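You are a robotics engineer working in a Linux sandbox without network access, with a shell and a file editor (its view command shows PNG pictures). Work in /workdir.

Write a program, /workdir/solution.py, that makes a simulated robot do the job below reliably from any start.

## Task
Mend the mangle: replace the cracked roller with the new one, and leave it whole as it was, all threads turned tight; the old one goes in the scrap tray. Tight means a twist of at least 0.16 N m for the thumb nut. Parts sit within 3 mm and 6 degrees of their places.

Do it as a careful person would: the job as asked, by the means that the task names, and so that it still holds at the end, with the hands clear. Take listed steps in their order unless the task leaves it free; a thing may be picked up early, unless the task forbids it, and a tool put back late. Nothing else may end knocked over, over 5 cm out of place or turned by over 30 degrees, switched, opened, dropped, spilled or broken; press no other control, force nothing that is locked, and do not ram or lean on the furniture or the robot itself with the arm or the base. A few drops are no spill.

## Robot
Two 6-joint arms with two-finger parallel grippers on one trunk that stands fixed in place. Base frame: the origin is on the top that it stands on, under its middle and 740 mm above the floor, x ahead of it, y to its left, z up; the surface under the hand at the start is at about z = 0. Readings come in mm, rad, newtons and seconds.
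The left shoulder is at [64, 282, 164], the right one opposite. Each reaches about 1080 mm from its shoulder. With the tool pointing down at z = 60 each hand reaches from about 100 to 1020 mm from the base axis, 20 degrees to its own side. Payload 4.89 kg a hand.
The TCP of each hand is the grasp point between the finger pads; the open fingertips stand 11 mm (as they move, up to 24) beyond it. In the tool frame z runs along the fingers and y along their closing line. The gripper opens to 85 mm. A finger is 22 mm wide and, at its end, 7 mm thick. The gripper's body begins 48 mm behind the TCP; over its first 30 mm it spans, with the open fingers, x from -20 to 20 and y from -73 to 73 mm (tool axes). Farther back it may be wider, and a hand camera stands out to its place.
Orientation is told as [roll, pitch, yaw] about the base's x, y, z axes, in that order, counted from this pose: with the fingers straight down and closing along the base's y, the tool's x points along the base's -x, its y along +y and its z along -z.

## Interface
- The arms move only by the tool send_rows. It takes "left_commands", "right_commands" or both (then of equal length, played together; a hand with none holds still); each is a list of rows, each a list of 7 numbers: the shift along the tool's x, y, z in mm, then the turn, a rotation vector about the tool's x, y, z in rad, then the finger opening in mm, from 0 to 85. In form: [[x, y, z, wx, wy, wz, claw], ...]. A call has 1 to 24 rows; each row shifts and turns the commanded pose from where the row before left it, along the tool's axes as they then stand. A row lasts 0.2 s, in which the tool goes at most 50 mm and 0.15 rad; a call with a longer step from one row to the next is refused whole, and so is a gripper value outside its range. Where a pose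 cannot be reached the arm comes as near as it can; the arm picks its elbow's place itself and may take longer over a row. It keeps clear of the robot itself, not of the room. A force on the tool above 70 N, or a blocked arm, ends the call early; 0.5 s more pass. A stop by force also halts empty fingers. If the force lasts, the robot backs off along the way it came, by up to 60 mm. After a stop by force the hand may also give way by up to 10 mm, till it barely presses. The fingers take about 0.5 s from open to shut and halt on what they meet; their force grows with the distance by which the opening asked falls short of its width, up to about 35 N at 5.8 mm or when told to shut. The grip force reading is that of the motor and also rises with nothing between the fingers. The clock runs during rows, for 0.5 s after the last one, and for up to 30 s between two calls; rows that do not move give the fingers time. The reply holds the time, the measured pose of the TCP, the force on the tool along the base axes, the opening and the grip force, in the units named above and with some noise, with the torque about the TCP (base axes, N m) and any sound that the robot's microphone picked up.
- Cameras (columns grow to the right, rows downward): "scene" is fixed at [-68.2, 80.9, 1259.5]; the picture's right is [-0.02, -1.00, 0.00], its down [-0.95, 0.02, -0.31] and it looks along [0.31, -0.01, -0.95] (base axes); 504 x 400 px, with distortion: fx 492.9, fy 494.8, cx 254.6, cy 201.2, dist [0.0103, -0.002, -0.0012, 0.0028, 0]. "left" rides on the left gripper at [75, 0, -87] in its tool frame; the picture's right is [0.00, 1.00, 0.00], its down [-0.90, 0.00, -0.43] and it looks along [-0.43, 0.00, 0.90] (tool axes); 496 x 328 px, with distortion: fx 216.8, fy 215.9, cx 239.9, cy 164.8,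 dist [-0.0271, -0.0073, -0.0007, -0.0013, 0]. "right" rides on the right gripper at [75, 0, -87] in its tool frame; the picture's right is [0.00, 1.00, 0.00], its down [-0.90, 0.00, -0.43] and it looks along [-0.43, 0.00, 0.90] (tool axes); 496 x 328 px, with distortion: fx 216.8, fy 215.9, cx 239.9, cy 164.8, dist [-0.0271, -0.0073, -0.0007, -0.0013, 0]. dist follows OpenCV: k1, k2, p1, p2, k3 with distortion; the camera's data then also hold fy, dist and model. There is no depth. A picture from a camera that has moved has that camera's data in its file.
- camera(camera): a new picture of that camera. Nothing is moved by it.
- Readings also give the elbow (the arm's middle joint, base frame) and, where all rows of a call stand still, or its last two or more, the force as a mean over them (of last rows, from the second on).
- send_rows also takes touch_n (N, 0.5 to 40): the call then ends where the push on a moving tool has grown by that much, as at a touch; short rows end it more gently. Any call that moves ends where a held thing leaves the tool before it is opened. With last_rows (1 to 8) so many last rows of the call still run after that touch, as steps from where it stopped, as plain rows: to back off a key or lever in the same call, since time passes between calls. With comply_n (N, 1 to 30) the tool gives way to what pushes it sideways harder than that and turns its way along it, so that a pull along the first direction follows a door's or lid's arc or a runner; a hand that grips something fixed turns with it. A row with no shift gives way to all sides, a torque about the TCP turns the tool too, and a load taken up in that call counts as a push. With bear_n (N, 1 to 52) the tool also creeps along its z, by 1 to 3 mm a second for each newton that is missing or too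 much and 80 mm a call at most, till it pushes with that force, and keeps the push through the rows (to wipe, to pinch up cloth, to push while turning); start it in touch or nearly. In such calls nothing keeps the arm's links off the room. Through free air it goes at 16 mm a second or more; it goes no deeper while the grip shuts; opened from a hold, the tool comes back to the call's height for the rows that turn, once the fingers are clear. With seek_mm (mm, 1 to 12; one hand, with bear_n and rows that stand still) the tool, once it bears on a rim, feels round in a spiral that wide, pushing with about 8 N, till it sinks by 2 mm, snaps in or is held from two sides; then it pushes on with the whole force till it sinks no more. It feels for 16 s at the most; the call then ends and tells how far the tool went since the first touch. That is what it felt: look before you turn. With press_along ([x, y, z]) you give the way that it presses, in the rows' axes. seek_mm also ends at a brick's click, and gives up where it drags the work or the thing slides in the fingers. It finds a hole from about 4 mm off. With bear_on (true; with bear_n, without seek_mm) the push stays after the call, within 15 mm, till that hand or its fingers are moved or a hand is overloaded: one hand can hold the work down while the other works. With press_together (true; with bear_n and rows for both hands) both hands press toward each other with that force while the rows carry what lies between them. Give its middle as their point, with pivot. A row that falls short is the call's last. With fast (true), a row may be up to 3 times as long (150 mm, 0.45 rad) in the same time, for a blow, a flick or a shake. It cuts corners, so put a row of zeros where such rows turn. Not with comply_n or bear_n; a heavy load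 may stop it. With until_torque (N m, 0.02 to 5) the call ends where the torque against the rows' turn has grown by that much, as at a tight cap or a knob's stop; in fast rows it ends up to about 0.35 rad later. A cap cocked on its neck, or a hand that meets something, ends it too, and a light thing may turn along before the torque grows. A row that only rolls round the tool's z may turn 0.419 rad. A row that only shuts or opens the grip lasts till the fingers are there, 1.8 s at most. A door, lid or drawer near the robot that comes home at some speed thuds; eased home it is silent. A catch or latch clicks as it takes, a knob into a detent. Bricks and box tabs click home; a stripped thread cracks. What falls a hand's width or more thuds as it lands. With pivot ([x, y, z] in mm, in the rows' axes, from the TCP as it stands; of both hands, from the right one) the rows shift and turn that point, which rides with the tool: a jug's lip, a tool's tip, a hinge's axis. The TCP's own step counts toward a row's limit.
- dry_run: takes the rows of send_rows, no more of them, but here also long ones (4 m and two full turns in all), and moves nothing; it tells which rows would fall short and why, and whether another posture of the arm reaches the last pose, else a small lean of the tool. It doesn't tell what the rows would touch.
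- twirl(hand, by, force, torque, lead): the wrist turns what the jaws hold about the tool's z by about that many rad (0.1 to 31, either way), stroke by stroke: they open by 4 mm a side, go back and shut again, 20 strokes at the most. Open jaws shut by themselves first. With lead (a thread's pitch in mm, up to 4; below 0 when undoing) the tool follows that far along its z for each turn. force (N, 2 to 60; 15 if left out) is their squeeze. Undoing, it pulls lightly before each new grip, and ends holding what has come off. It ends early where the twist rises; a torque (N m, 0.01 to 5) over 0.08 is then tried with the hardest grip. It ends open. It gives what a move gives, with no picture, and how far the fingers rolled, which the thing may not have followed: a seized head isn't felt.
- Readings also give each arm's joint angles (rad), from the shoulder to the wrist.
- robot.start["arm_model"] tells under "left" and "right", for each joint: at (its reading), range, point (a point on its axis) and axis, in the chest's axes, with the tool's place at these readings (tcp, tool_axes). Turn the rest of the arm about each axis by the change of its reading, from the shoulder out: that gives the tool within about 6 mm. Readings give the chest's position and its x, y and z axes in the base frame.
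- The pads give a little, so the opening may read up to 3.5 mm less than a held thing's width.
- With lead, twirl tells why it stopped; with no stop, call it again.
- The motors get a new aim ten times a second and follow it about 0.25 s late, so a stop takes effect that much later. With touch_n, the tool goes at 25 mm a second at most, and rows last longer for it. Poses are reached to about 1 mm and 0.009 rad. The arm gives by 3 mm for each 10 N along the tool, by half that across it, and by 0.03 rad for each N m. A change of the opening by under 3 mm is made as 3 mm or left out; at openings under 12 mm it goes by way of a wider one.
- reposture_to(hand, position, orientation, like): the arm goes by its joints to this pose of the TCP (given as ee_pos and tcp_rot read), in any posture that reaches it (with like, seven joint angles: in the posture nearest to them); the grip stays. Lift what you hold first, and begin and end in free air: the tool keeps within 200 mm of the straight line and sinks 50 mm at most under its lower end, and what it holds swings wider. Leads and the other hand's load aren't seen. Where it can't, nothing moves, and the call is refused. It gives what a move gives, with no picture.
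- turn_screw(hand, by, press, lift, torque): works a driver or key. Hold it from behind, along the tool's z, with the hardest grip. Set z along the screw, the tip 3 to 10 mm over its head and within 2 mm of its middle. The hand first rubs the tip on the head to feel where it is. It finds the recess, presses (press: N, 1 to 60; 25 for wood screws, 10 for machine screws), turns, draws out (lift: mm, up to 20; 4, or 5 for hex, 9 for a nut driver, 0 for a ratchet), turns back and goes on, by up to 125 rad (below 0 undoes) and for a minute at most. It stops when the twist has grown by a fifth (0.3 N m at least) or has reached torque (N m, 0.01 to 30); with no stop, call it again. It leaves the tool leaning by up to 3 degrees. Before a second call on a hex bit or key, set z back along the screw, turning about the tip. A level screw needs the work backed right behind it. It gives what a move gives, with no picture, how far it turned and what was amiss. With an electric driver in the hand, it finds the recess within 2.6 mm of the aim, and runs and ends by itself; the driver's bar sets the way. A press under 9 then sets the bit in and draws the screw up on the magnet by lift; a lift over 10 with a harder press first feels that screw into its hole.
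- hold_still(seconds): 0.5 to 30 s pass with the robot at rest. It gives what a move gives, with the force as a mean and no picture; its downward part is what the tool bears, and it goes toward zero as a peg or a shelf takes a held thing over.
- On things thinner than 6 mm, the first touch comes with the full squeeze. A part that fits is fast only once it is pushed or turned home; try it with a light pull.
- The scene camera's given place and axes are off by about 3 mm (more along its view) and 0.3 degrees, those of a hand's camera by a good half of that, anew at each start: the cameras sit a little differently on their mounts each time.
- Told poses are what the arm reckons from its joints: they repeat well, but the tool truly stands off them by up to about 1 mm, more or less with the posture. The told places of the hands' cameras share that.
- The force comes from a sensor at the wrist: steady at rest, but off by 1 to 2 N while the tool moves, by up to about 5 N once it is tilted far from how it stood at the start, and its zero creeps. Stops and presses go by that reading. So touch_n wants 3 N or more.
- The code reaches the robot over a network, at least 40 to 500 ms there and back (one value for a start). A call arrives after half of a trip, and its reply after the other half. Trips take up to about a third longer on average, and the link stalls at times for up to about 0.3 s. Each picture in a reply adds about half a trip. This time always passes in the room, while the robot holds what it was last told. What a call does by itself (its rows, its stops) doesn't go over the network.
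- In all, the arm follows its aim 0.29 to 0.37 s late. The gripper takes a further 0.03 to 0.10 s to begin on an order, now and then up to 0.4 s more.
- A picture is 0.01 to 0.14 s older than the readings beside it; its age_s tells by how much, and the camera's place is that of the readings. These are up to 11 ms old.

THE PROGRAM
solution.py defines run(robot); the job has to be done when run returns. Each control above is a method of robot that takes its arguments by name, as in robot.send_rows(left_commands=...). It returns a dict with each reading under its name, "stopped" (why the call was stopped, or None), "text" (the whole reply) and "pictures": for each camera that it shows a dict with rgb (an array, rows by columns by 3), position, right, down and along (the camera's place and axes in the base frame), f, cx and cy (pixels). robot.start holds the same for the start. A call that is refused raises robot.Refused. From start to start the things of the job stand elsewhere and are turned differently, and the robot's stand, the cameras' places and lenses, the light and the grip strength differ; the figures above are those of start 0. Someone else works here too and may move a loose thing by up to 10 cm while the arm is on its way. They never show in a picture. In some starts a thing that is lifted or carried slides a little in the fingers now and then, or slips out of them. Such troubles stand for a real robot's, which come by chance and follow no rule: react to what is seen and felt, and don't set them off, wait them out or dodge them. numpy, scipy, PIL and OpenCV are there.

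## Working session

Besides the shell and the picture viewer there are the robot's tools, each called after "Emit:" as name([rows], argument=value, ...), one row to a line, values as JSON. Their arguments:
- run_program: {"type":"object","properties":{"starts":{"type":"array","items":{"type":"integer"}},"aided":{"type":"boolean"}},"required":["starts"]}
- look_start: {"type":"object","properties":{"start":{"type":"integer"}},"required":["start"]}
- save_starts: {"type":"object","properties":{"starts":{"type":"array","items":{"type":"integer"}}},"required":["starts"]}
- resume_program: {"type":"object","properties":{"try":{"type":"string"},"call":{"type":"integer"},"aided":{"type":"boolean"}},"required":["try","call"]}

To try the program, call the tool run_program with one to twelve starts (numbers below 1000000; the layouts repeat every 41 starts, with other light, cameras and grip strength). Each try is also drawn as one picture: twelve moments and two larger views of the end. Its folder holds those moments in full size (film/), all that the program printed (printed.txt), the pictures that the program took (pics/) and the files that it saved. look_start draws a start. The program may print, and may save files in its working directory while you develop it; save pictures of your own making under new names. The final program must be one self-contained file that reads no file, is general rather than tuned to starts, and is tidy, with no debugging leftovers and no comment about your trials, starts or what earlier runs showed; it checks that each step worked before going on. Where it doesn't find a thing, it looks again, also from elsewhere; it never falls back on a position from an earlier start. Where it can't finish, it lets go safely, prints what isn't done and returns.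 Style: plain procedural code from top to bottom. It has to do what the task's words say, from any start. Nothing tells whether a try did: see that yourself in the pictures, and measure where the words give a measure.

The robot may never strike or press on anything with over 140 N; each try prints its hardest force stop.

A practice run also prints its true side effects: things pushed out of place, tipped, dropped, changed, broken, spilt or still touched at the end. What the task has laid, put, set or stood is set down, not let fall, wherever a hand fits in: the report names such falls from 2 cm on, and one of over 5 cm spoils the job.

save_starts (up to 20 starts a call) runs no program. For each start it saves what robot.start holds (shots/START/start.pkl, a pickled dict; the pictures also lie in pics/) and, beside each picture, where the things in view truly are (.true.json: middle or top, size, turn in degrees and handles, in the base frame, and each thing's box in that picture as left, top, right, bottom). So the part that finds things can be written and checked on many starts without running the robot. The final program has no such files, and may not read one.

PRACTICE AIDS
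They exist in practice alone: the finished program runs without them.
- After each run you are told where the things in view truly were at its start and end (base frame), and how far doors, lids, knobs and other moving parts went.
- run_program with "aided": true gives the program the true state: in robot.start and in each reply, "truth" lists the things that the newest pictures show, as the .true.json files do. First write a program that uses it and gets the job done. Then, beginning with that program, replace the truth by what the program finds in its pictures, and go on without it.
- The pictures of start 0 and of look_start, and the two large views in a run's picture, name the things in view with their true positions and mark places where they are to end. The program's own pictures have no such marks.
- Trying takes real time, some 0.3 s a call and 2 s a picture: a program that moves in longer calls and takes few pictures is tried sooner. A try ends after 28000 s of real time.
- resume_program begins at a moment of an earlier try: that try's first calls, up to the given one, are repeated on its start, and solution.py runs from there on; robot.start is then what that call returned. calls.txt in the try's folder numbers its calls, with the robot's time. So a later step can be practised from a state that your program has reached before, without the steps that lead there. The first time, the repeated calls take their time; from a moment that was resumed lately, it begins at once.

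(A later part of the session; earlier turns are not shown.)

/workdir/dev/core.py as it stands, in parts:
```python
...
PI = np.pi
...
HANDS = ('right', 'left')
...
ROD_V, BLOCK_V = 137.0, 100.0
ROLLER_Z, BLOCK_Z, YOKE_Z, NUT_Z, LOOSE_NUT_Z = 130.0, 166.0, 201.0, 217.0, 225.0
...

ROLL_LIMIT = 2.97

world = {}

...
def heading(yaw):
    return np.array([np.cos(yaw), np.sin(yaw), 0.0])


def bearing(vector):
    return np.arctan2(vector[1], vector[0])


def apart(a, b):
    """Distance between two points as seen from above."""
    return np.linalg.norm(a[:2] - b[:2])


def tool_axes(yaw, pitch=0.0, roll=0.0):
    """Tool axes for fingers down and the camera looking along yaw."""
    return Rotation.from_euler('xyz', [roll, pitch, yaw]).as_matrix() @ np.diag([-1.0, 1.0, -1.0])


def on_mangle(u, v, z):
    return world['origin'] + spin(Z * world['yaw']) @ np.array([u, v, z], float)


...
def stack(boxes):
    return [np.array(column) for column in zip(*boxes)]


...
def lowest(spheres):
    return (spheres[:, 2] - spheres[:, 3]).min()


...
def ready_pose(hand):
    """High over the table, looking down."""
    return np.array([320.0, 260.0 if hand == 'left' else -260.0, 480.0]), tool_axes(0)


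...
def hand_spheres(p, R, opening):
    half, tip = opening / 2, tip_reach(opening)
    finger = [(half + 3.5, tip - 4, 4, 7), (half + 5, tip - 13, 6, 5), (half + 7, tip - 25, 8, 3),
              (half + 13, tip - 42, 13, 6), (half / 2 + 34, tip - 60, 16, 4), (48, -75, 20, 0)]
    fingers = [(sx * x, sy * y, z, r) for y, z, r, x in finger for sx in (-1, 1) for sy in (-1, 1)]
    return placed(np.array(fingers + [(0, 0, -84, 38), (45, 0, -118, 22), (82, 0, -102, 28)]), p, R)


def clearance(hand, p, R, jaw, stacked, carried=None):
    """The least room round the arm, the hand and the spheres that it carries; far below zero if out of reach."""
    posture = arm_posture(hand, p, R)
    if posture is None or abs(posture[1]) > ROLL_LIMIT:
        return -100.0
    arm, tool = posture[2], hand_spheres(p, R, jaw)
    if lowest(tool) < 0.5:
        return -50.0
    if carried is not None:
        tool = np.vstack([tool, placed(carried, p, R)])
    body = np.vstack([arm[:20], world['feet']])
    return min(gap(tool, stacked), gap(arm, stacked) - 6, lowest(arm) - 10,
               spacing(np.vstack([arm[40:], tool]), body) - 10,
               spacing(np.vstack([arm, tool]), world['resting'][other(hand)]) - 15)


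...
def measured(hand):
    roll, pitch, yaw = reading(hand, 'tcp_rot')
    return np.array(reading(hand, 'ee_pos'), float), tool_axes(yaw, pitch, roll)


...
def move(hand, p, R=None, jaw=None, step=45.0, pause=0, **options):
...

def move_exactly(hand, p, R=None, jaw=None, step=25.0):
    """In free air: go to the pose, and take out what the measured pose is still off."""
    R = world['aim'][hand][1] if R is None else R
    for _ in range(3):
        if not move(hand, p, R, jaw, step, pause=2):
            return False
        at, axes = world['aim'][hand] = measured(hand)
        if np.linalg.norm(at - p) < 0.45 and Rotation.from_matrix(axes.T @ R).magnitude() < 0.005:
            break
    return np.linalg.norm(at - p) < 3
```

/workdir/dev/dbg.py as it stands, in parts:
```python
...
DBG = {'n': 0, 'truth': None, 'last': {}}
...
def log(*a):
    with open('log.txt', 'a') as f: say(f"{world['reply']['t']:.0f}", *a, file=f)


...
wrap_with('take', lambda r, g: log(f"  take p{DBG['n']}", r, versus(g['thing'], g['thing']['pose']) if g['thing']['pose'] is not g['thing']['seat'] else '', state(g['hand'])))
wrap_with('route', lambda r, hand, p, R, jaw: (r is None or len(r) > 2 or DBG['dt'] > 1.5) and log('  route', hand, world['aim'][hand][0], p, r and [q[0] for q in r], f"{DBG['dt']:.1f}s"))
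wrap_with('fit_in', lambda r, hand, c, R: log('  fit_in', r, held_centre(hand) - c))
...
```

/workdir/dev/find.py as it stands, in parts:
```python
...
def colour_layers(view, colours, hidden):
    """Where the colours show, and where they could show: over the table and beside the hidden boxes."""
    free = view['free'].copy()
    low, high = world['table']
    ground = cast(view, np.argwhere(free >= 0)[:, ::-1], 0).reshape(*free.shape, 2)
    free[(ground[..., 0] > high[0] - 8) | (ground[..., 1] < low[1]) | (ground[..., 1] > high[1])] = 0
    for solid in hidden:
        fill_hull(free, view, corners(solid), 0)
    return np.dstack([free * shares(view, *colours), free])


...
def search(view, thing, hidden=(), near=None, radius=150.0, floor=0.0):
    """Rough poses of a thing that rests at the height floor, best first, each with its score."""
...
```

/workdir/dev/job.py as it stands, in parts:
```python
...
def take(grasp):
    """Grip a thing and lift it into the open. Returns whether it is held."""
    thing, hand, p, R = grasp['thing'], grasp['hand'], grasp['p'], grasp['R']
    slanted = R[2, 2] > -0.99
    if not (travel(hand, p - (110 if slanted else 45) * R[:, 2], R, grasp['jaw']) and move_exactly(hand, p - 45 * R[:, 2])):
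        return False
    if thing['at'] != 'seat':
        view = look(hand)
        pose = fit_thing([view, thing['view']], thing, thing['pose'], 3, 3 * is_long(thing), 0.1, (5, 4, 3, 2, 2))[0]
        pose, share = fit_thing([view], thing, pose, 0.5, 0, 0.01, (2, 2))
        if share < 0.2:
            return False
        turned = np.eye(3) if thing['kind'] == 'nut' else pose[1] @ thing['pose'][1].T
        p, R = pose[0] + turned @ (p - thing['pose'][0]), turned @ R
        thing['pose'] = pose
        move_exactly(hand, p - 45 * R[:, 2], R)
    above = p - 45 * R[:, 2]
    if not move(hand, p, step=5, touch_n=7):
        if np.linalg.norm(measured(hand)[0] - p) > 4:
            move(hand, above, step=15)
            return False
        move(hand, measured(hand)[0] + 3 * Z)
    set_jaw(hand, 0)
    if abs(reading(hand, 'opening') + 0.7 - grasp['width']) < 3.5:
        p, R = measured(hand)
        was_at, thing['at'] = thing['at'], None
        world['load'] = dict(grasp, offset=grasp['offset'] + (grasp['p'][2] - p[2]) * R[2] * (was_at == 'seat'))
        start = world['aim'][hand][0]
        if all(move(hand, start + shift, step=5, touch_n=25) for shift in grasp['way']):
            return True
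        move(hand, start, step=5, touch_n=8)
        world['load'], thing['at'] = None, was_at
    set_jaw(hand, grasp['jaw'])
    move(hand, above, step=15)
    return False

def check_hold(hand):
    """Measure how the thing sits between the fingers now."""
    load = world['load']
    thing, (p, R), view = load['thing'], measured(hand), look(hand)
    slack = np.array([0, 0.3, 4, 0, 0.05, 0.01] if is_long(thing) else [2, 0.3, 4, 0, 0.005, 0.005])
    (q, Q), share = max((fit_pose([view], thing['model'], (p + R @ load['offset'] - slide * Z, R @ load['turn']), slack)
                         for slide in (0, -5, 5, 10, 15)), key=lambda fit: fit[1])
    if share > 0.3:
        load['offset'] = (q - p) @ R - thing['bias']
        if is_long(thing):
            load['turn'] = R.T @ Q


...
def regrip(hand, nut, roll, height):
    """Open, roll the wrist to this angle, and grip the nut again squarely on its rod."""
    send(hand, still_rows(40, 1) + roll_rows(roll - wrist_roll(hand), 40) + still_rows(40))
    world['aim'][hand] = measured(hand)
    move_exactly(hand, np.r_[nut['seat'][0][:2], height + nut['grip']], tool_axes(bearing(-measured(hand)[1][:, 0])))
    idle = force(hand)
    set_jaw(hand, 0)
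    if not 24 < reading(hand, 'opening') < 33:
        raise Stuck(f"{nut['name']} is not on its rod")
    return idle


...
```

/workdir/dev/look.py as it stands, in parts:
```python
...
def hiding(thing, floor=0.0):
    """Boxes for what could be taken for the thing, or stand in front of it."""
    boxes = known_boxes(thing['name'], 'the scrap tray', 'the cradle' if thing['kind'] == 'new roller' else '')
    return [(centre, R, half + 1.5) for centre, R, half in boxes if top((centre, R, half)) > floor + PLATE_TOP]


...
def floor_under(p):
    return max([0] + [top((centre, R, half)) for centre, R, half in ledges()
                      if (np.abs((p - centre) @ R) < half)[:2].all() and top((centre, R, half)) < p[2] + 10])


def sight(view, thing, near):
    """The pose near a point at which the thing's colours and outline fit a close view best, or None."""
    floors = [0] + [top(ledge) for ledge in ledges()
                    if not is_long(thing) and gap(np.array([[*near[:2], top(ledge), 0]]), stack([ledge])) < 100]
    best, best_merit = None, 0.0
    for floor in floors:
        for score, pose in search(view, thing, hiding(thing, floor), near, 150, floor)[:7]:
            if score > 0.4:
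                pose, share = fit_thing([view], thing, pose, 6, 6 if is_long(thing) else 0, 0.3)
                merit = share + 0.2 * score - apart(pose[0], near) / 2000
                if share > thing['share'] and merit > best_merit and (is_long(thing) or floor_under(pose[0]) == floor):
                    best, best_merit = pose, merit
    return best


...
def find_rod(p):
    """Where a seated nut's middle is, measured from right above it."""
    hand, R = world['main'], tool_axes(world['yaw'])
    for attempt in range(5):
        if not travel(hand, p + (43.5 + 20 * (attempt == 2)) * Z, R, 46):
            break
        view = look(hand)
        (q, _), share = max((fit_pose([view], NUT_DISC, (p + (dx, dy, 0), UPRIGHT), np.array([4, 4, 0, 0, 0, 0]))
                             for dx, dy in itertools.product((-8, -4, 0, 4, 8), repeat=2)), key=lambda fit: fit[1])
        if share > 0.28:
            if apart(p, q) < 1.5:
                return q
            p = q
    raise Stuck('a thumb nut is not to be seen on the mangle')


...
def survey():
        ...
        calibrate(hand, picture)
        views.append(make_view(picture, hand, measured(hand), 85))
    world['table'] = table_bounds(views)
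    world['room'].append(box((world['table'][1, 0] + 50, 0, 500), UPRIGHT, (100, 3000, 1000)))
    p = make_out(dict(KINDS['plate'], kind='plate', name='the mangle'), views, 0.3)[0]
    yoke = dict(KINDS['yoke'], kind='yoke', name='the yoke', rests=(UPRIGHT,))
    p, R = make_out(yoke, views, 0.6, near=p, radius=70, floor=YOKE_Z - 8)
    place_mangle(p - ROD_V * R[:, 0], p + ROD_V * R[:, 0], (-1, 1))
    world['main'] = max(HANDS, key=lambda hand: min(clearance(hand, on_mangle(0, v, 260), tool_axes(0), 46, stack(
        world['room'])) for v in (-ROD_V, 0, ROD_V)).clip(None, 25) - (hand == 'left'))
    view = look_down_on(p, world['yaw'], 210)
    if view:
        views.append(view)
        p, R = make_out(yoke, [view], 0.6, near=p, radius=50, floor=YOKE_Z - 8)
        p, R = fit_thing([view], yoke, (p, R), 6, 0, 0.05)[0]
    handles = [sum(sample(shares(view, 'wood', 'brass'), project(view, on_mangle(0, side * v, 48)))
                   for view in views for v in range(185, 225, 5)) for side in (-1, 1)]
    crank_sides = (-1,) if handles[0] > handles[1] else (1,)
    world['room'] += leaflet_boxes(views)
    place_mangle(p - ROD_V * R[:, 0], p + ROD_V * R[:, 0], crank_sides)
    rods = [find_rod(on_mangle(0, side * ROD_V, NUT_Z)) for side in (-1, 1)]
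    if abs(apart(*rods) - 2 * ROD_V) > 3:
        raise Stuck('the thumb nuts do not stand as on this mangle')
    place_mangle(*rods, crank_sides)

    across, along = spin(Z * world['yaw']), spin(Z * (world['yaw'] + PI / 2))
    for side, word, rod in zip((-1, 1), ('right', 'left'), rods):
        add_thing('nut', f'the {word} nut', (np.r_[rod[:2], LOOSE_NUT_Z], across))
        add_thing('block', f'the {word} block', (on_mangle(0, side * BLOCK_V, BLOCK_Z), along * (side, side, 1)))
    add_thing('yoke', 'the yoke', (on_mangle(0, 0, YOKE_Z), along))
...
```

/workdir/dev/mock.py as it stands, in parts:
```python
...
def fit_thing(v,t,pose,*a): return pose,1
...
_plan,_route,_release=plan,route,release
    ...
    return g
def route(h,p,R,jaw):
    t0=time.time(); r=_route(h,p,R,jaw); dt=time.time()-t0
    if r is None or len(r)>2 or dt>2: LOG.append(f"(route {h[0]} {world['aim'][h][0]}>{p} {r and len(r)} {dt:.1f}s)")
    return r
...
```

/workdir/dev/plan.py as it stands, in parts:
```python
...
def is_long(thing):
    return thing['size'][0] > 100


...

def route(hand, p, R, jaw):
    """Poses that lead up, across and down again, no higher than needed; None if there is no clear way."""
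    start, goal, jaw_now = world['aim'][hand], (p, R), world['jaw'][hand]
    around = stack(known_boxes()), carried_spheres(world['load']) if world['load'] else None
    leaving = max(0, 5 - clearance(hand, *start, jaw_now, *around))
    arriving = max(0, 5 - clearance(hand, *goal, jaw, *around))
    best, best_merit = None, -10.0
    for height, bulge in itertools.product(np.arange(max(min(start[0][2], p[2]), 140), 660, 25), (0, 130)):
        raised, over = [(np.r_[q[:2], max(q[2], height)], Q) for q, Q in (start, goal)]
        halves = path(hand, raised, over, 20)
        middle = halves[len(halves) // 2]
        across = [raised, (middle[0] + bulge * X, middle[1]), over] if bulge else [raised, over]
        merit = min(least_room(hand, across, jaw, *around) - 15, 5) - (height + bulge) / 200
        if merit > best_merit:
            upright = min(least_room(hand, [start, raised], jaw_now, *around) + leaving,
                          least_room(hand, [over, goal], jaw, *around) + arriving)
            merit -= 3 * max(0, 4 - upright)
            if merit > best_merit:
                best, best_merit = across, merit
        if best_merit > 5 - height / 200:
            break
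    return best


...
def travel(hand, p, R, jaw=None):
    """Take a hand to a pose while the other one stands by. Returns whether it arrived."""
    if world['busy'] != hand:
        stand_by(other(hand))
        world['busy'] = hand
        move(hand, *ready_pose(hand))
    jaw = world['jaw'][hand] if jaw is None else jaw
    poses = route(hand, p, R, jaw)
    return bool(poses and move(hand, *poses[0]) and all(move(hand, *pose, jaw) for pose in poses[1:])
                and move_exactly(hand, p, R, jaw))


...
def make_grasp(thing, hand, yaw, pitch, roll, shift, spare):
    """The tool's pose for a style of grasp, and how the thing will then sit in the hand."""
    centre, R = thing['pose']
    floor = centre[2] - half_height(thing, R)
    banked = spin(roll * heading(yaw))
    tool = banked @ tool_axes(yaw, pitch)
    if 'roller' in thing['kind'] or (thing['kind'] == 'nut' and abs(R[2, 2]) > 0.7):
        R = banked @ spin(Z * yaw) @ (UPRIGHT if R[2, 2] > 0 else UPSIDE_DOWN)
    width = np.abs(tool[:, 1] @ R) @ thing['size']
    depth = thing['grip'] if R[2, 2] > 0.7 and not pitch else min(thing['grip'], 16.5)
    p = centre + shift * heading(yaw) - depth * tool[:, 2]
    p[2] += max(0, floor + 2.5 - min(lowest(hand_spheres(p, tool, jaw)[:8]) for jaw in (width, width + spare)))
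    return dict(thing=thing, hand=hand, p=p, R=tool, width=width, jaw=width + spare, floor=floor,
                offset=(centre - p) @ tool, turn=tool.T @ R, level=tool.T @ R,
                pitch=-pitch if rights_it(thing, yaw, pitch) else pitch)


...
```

View /workdir/dev/v.png

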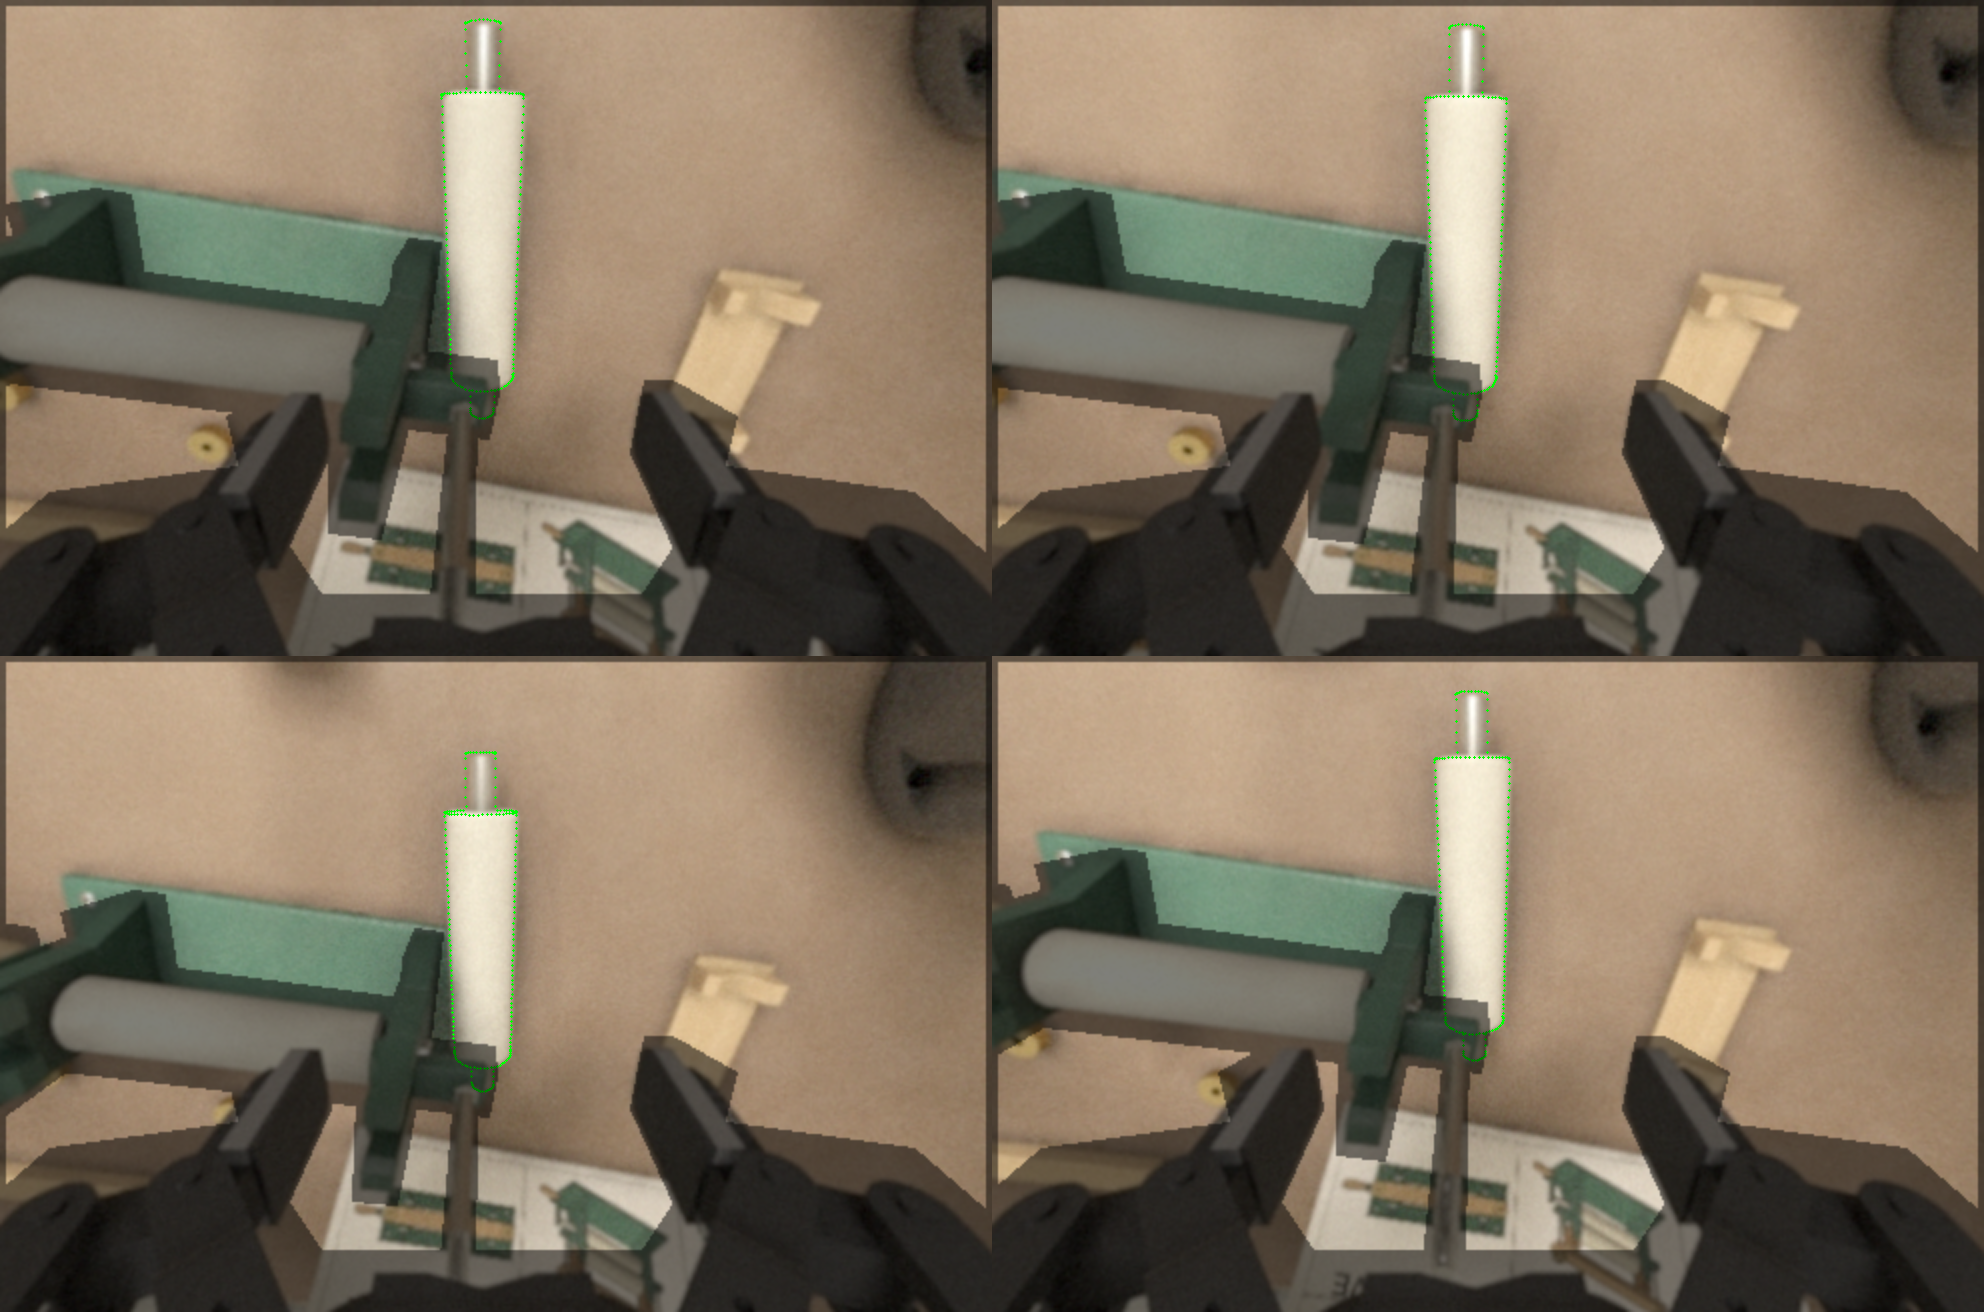

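```bash
cd /workdir/dev && mkdir -p old/v17 && cp core.py vis.py mod.py find.py plan.py look.py job.py dbg.py old/v17/ && python3 - <<'EOF'
import re
def sub(f,a,b,n=1):
    s=open(f).read(); assert s.count(a)>=1,(f,a); open(f,'w').write(s.replace(a,b) if n==0 else s.replace(a,b,n))
# move_exactly tolerance
sub('core.py','''def move_exactly(hand, p, R=None, jaw=None, step=25.0):''','''def move_exactly(hand, p, R=None, jaw=None, step=25.0, within=0.5):''')
sub('core.py','''if np.linalg.norm(at - p) < 0.45 and Rotation.from_matrix(axes.T @ R).magnitude() < 0.005:''','''if np.linalg.norm(at - p) < within and Rotation.from_matrix(axes.T @ R).magnitude() < within / 80:''')
sub('plan.py','''def route(hand, p, R, jaw):
    """Poses that lead up, across and down again, no higher than needed; None if there is no clear way."""
    start, goal, jaw_now = world['aim'][hand], (p, R), world['jaw'][hand]
''','''def route(hand, start, goal, jaw):
    """Poses that lead up, across and down again, no higher than needed; None if there is no clear way."""
    jaw_now = world['jaw'][hand]
''')
sub('plan.py','''    for height, bulge in itertools.product(np.arange(max(min(start[0][2], p[2]), 140), 660, 25), (0, 130)):''','''    for height, bulge in itertools.product(np.arange(max(min(start[0][2], goal[0][2]), 140), 660, 25), (0, 130, 260)):''')
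sub('plan.py','''    poses = route(hand, p, R, jaw)
    return bool(poses and move(hand, *poses[0]) and all(move(hand, *pose, jaw) for pose in poses[1:])
                and move_exactly(hand, p, R, jaw))''','''    poses = route(hand, world['aim'][hand], (p, R), jaw)
    if poses is None:
        legs = route(hand, world['aim'][hand], ready_pose(hand), jaw), route(hand, ready_pose(hand), (p, R), jaw)
        poses = all(legs) and legs[0] + legs[1]
    return bool(poses and move(hand, *poses[0]) and all(move(hand, *pose, jaw) for pose in poses[1:])
                and move_exactly(hand, p, R, jaw, within=1.5))''')
sub('dbg.py','''lambda r, hand, p, R, jaw: (r is None or len(r) > 2 or DBG['dt'] > 1.5) and log('  route', hand, world['aim'][hand][0], p, r and''','''lambda r, hand, s, g, jaw: (r is None or len(r) > 2 or DBG['dt'] > 1.5) and log('  route', hand, s[0], g[0], r and''')
sub('mock.py','''def route(h,p,R,jaw):
    t0=time.time(); r=_route(h,p,R,jaw);''','''def route(h,s,g,jaw):
    p=g[0]; t0=time.time(); r=_route(h,s,g,jaw);''')
# no work beside or behind the robot's own feet
sub('core.py','''    if posture is None or abs(posture[1]) > ROLL_LIMIT:''','''    if posture is None or abs(posture[1]) > ROLL_LIMIT or p[0] < NEAREST_X:''')
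sub('core.py','''ROLL_LIMIT = 2.97
''','''ROLL_LIMIT = 2.97
NEAREST_X = 50.0
''')
sub('find.py','''    free[(ground[..., 0] > high[0] - 8) | (ground[..., 1] < low[1]) | (ground[..., 1] > high[1])] = 0
''','''    free[((ground < (NEAREST_X - 30, low[1])) | (ground > high - (8, 0))).any(axis=2)] = 0
''')
sub('look.py','''    world['main'] = max(HANDS, key=lambda hand: min(clearance(hand, on_mangle(0, v, 260), tool_axes(0), 46, stack(
        world['room'])) for v in (-ROD_V, 0, ROD_V)).clip(None, 25) - (hand == 'left'))
''','''    room = {hand: min(clearance(hand, on_mangle(0, v, 260), tool_axes(0), 46, stack(world['room']))
                      for v in (-ROD_V, 0, ROD_V)) for hand in HANDS}
    world['main'] = 'right' if room['right'] > min(room['left'], 24) else 'left'
''')
sub('look.py','''    rods = [find_rod(on_mangle(0, side * ROD_V, NUT_Z)) for side in (-1, 1)]
''','''    rods = [find_rod(on_mangle(0, -ROD_V, NUT_Z))]
    rods.append(find_rod(rods[0] + 2 * ROD_V * heading(world['yaw'] + PI / 2)))
''')
sub('look.py','''for dx, dy in itertools.product((-8, -4, 0, 4, 8), repeat=2)), key=lambda fit: fit[1])''','''for dx in range(-8, 9, 4) for dy in range(-16, 17, 4)), key=lambda fit: fit[1])''')
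sub('look.py','''        for score, pose in search(view, thing, hiding(thing, floor), near, 150, floor)[:7]:
            if score > 0.4:
                pose, share = fit_thing([view], thing, pose, 6, 6 if is_long(thing) else 0, 0.3)
                merit = share + 0.2 * score - apart(pose[0], near) / 2000
                if share > thing['share'] and merit > best_merit and (is_long(thing) or floor_under(pose[0]) == floor):
                    best, best_merit = pose, merit
''','''        for score, (p, R) in search(view, thing, hiding(thing, floor), near, 150, floor)[:7]:
            for shift in (0, -14, 14, -28, 28)[:(score > 0.4) * (5 if is_long(thing) else 1)]:
                pose, share = fit_thing([view], thing, (p + shift * R[:, 0], R), 6, 6 * is_long(thing), 0.3)
                believed = share + max(score - 0.6, 0) / 2 > thing['share']
                merit = share + 0.4 * score - apart(pose[0], near) / 2000
                if believed and merit > best_merit and (is_long(thing) or floor_under(pose[0]) == floor):
                    best, best_merit = pose, merit
''')
# jaws centre the thing
sub('job.py','''        world['load'] = dict(grasp, offset=grasp['offset'] + (grasp['p'][2] - p[2]) * R[2] * (was_at == 'seat'))
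''','''        sag = (grasp['p'][2] - p[2]) * R[2] * (was_at == 'seat')
        world['load'] = dict(grasp, offset=(grasp['offset'] + sag) * (1, 0, 1))
''')
sub('plan.py','''    p[2] += max(0, floor + 2.5 - min(lowest(hand_spheres(p, tool, jaw)[:8]) for jaw in (width, width + spare)))
''','''    short = floor + 2.5 - min(lowest(hand_spheres(p, tool, jaw)[:8]) for jaw in (width, width + spare))
    p += max(0, short) * (banked @ Z) / np.cos(roll)
''')
sub('job.py','''[0, 0.3, 4, 0, 0.05, 0.01] if is_long(thing)''','''[1.5, 0.3, 4, 0, 0.05, 0.01] if is_long(thing)''')
sub('job.py','''    move_exactly(hand, np.r_[nut['seat'][0][:2], height + nut['grip']], tool_axes(bearing(-measured(hand)[1][:, 0])))
''','''    upright = tool_axes(bearing(-measured(hand)[1][:, 0]))
    move_exactly(hand, np.r_[nut['seat'][0][:2], height + nut['grip']], upright, within=0.9)
''')
sub('job.py','''    if not (travel(hand, p - (110 if slanted else 45) * R[:, 2], R, grasp['jaw']) and move_exactly(hand, p - 45 * R[:, 2])):
        return False
''','''    if not (travel(hand, p - (110 if slanted else 45) * R[:, 2], R, grasp['jaw'])
            and move_exactly(hand, p - 45 * R[:, 2], R, within=0.8)):
        return False
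''')
sub('job.py','''        move_exactly(hand, p - 45 * R[:, 2], R)
    above''','''        move_exactly(hand, p - 45 * R[:, 2], R, within=0.8)
    above''')
EOF
./build.sh && time python3 mock.py 0 1 5 7 14 30 32 33 37 39 40 2>&1 | cut -c1-420
```

```text
1475 ../solution.py
0 o [298.  50.] right 88/88 [new roller>seat r e[ 0.  0. 23.] off[0. 0. 8.] j58 way[ 0.  0. 45.] 0.0s] park n[ 112. -205.]| n[142.  95.]| y[232. -85.]- b[ 142. -115.]| b[142.   5.]| rows 1289 8s
1 o [ 348. -250.] right 88/-100 [new roller>seat l e[11.  0. -9.] off[-15.   0.   8.] j58 way[ 0.  0. 45.] 0.1s] park n[ 152. -205.]| n[-118.  155.]| y[ 272. -145.]- b[152. -85.]| b[122.  95.]| rows 1345 8s
5 o [248. 150.] right 81/88 [new roller>seat r e[23.  0. 96.] off[ 0.  0. 13.] j58 way[ 0.  0. 45.] 0.1s] park n[ 132. -175.]| n[132. -85.]| y[ 252. -175.]- b[ 342. -115.]| b[342. -25.]| rows 1204 9s
7 o [348.  50.] right 88/88 [new roller>seat r e[-23.   0. -82.] off[ 0. -0. 13.] j58 way[ 0.  0. 45.] 0.1s] park n[-118. -205.]| n[ 152. -175.]| y[ 272. -205.]- b[-118.  185.]| b[362. -55.]- rows 1197 10s
14 o [298. -50.] right 88/88 (route r [298.  50. 228.]>[260. 405.  92.] None 0.8s) [new roller>seat r e[0. 0. 5.] off[0. 0. 8.] j58 way[ 0.  0. 45.] 0.0s] (route r [ 298. -150.  236.]>[260. 405. 200.] 3 0.4s) park n[ 112. -205.]- n[142. -55.]| y[ 262. -205.]- b[ 352. -115.]| b[-38. 455.]| rows 1264 11s
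30 o [348. -50.] right 88/88 [new roller>seat none 0.1s] [new roller>table r e[ 0.  0. 99.] off[-55.   0.   8.] j58 way[ 0.  0. 45.] 0.7s] [new roller>seat r e[ 0.  0. 90.] off[0. 0. 8.] j58 way[ 0.  0. 45.] 0.0s] park n[ 122. -205.]| n[-118.  215.]| y[ 242. -205.]- b[-118. -205.]- b[  2. 215.]- n[152. 125.]- rows 1337 10s
32 o [198. 200.] right 47/-100 [new roller>seat none 0.1s] [new roller>table r e[ 0.  0. 80.] off[-35.  -0.   8.] j58 way[ 0.  0. 45.] 0.2s] [new roller>seat r e[ 0.  0. 90.] off[0. 0. 8.] j58 way[ 0.  0. 45.] 0.0s] park n[ 122. -205.]| n[272. -25.]| y[ 242. -265.]- b[ 362. -115.]| b[362. -25.]| n[ 362. -325.]- rows 1270 9s
33 o [248. 250.] right 33/5 [new roller>seat none 0.1s] [new roller>table r e[ -36.  -16. -173.] off[ 5. -0. 21.] j58 way[ 0.  0. 45.] 0.4s] [new roller>seat r e[ 0.  0. 90.] off[0. 0. 8.] j58 way[ 0.  0. 45.] 0.0s] park n[ 132. -175.]| n[132.  95.]| y[252. -55.]- b[132. -85.]| b[132.   5.]| n[342. -25.]- rows 1479 10s
37 o [248. 250.] right 33/6 [new roller>seat none 0.1s] [new roller>table r e[  0.  20. -75.] off[52. -0. 27.] j58 way[ 0.  0. 45.] 0.6s] [new roller>seat r e[ 0.  0. 90.] off[0. 0. 8.] j58 way[ 0.  0. 45.] 0.0s] park n[ 132. -175.]| n[252. -85.]| y[ 342. -115.]- b[ 222. -175.]| b[ 252. -265.]| n[ 312. -445.]- rows 1290 9s
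39 o [298.   0.] right 88/88 [new roller>seat r e[-11.   0.   9.] off[-15.  -0.   8.] j58 way[ 0. 40. 45.] 0.1s] park n[ 112. -205.]| n[142. -55.]| y[ 262. -175.]- b[ 352. -115.]| b[ 352. -205.]| rows 1275 9s
40 o [348.  50.] right 88/88 [new roller>seat r e[ 23.   0. 174.] off[-0.  0. 13.] j58 way[-40.   0.  45.] 0.1s] (route r [302. 264.  78.]>[348.  50. 210.] 3 0.5s) park n[-118. -205.]| n[152.  35.]| y[242. -55.]- b[ 122. -205.]| b[152. -55.]| rows 1194 8s
real	1m41.724s
user	1m41.388s
sys	0m0.060s
```

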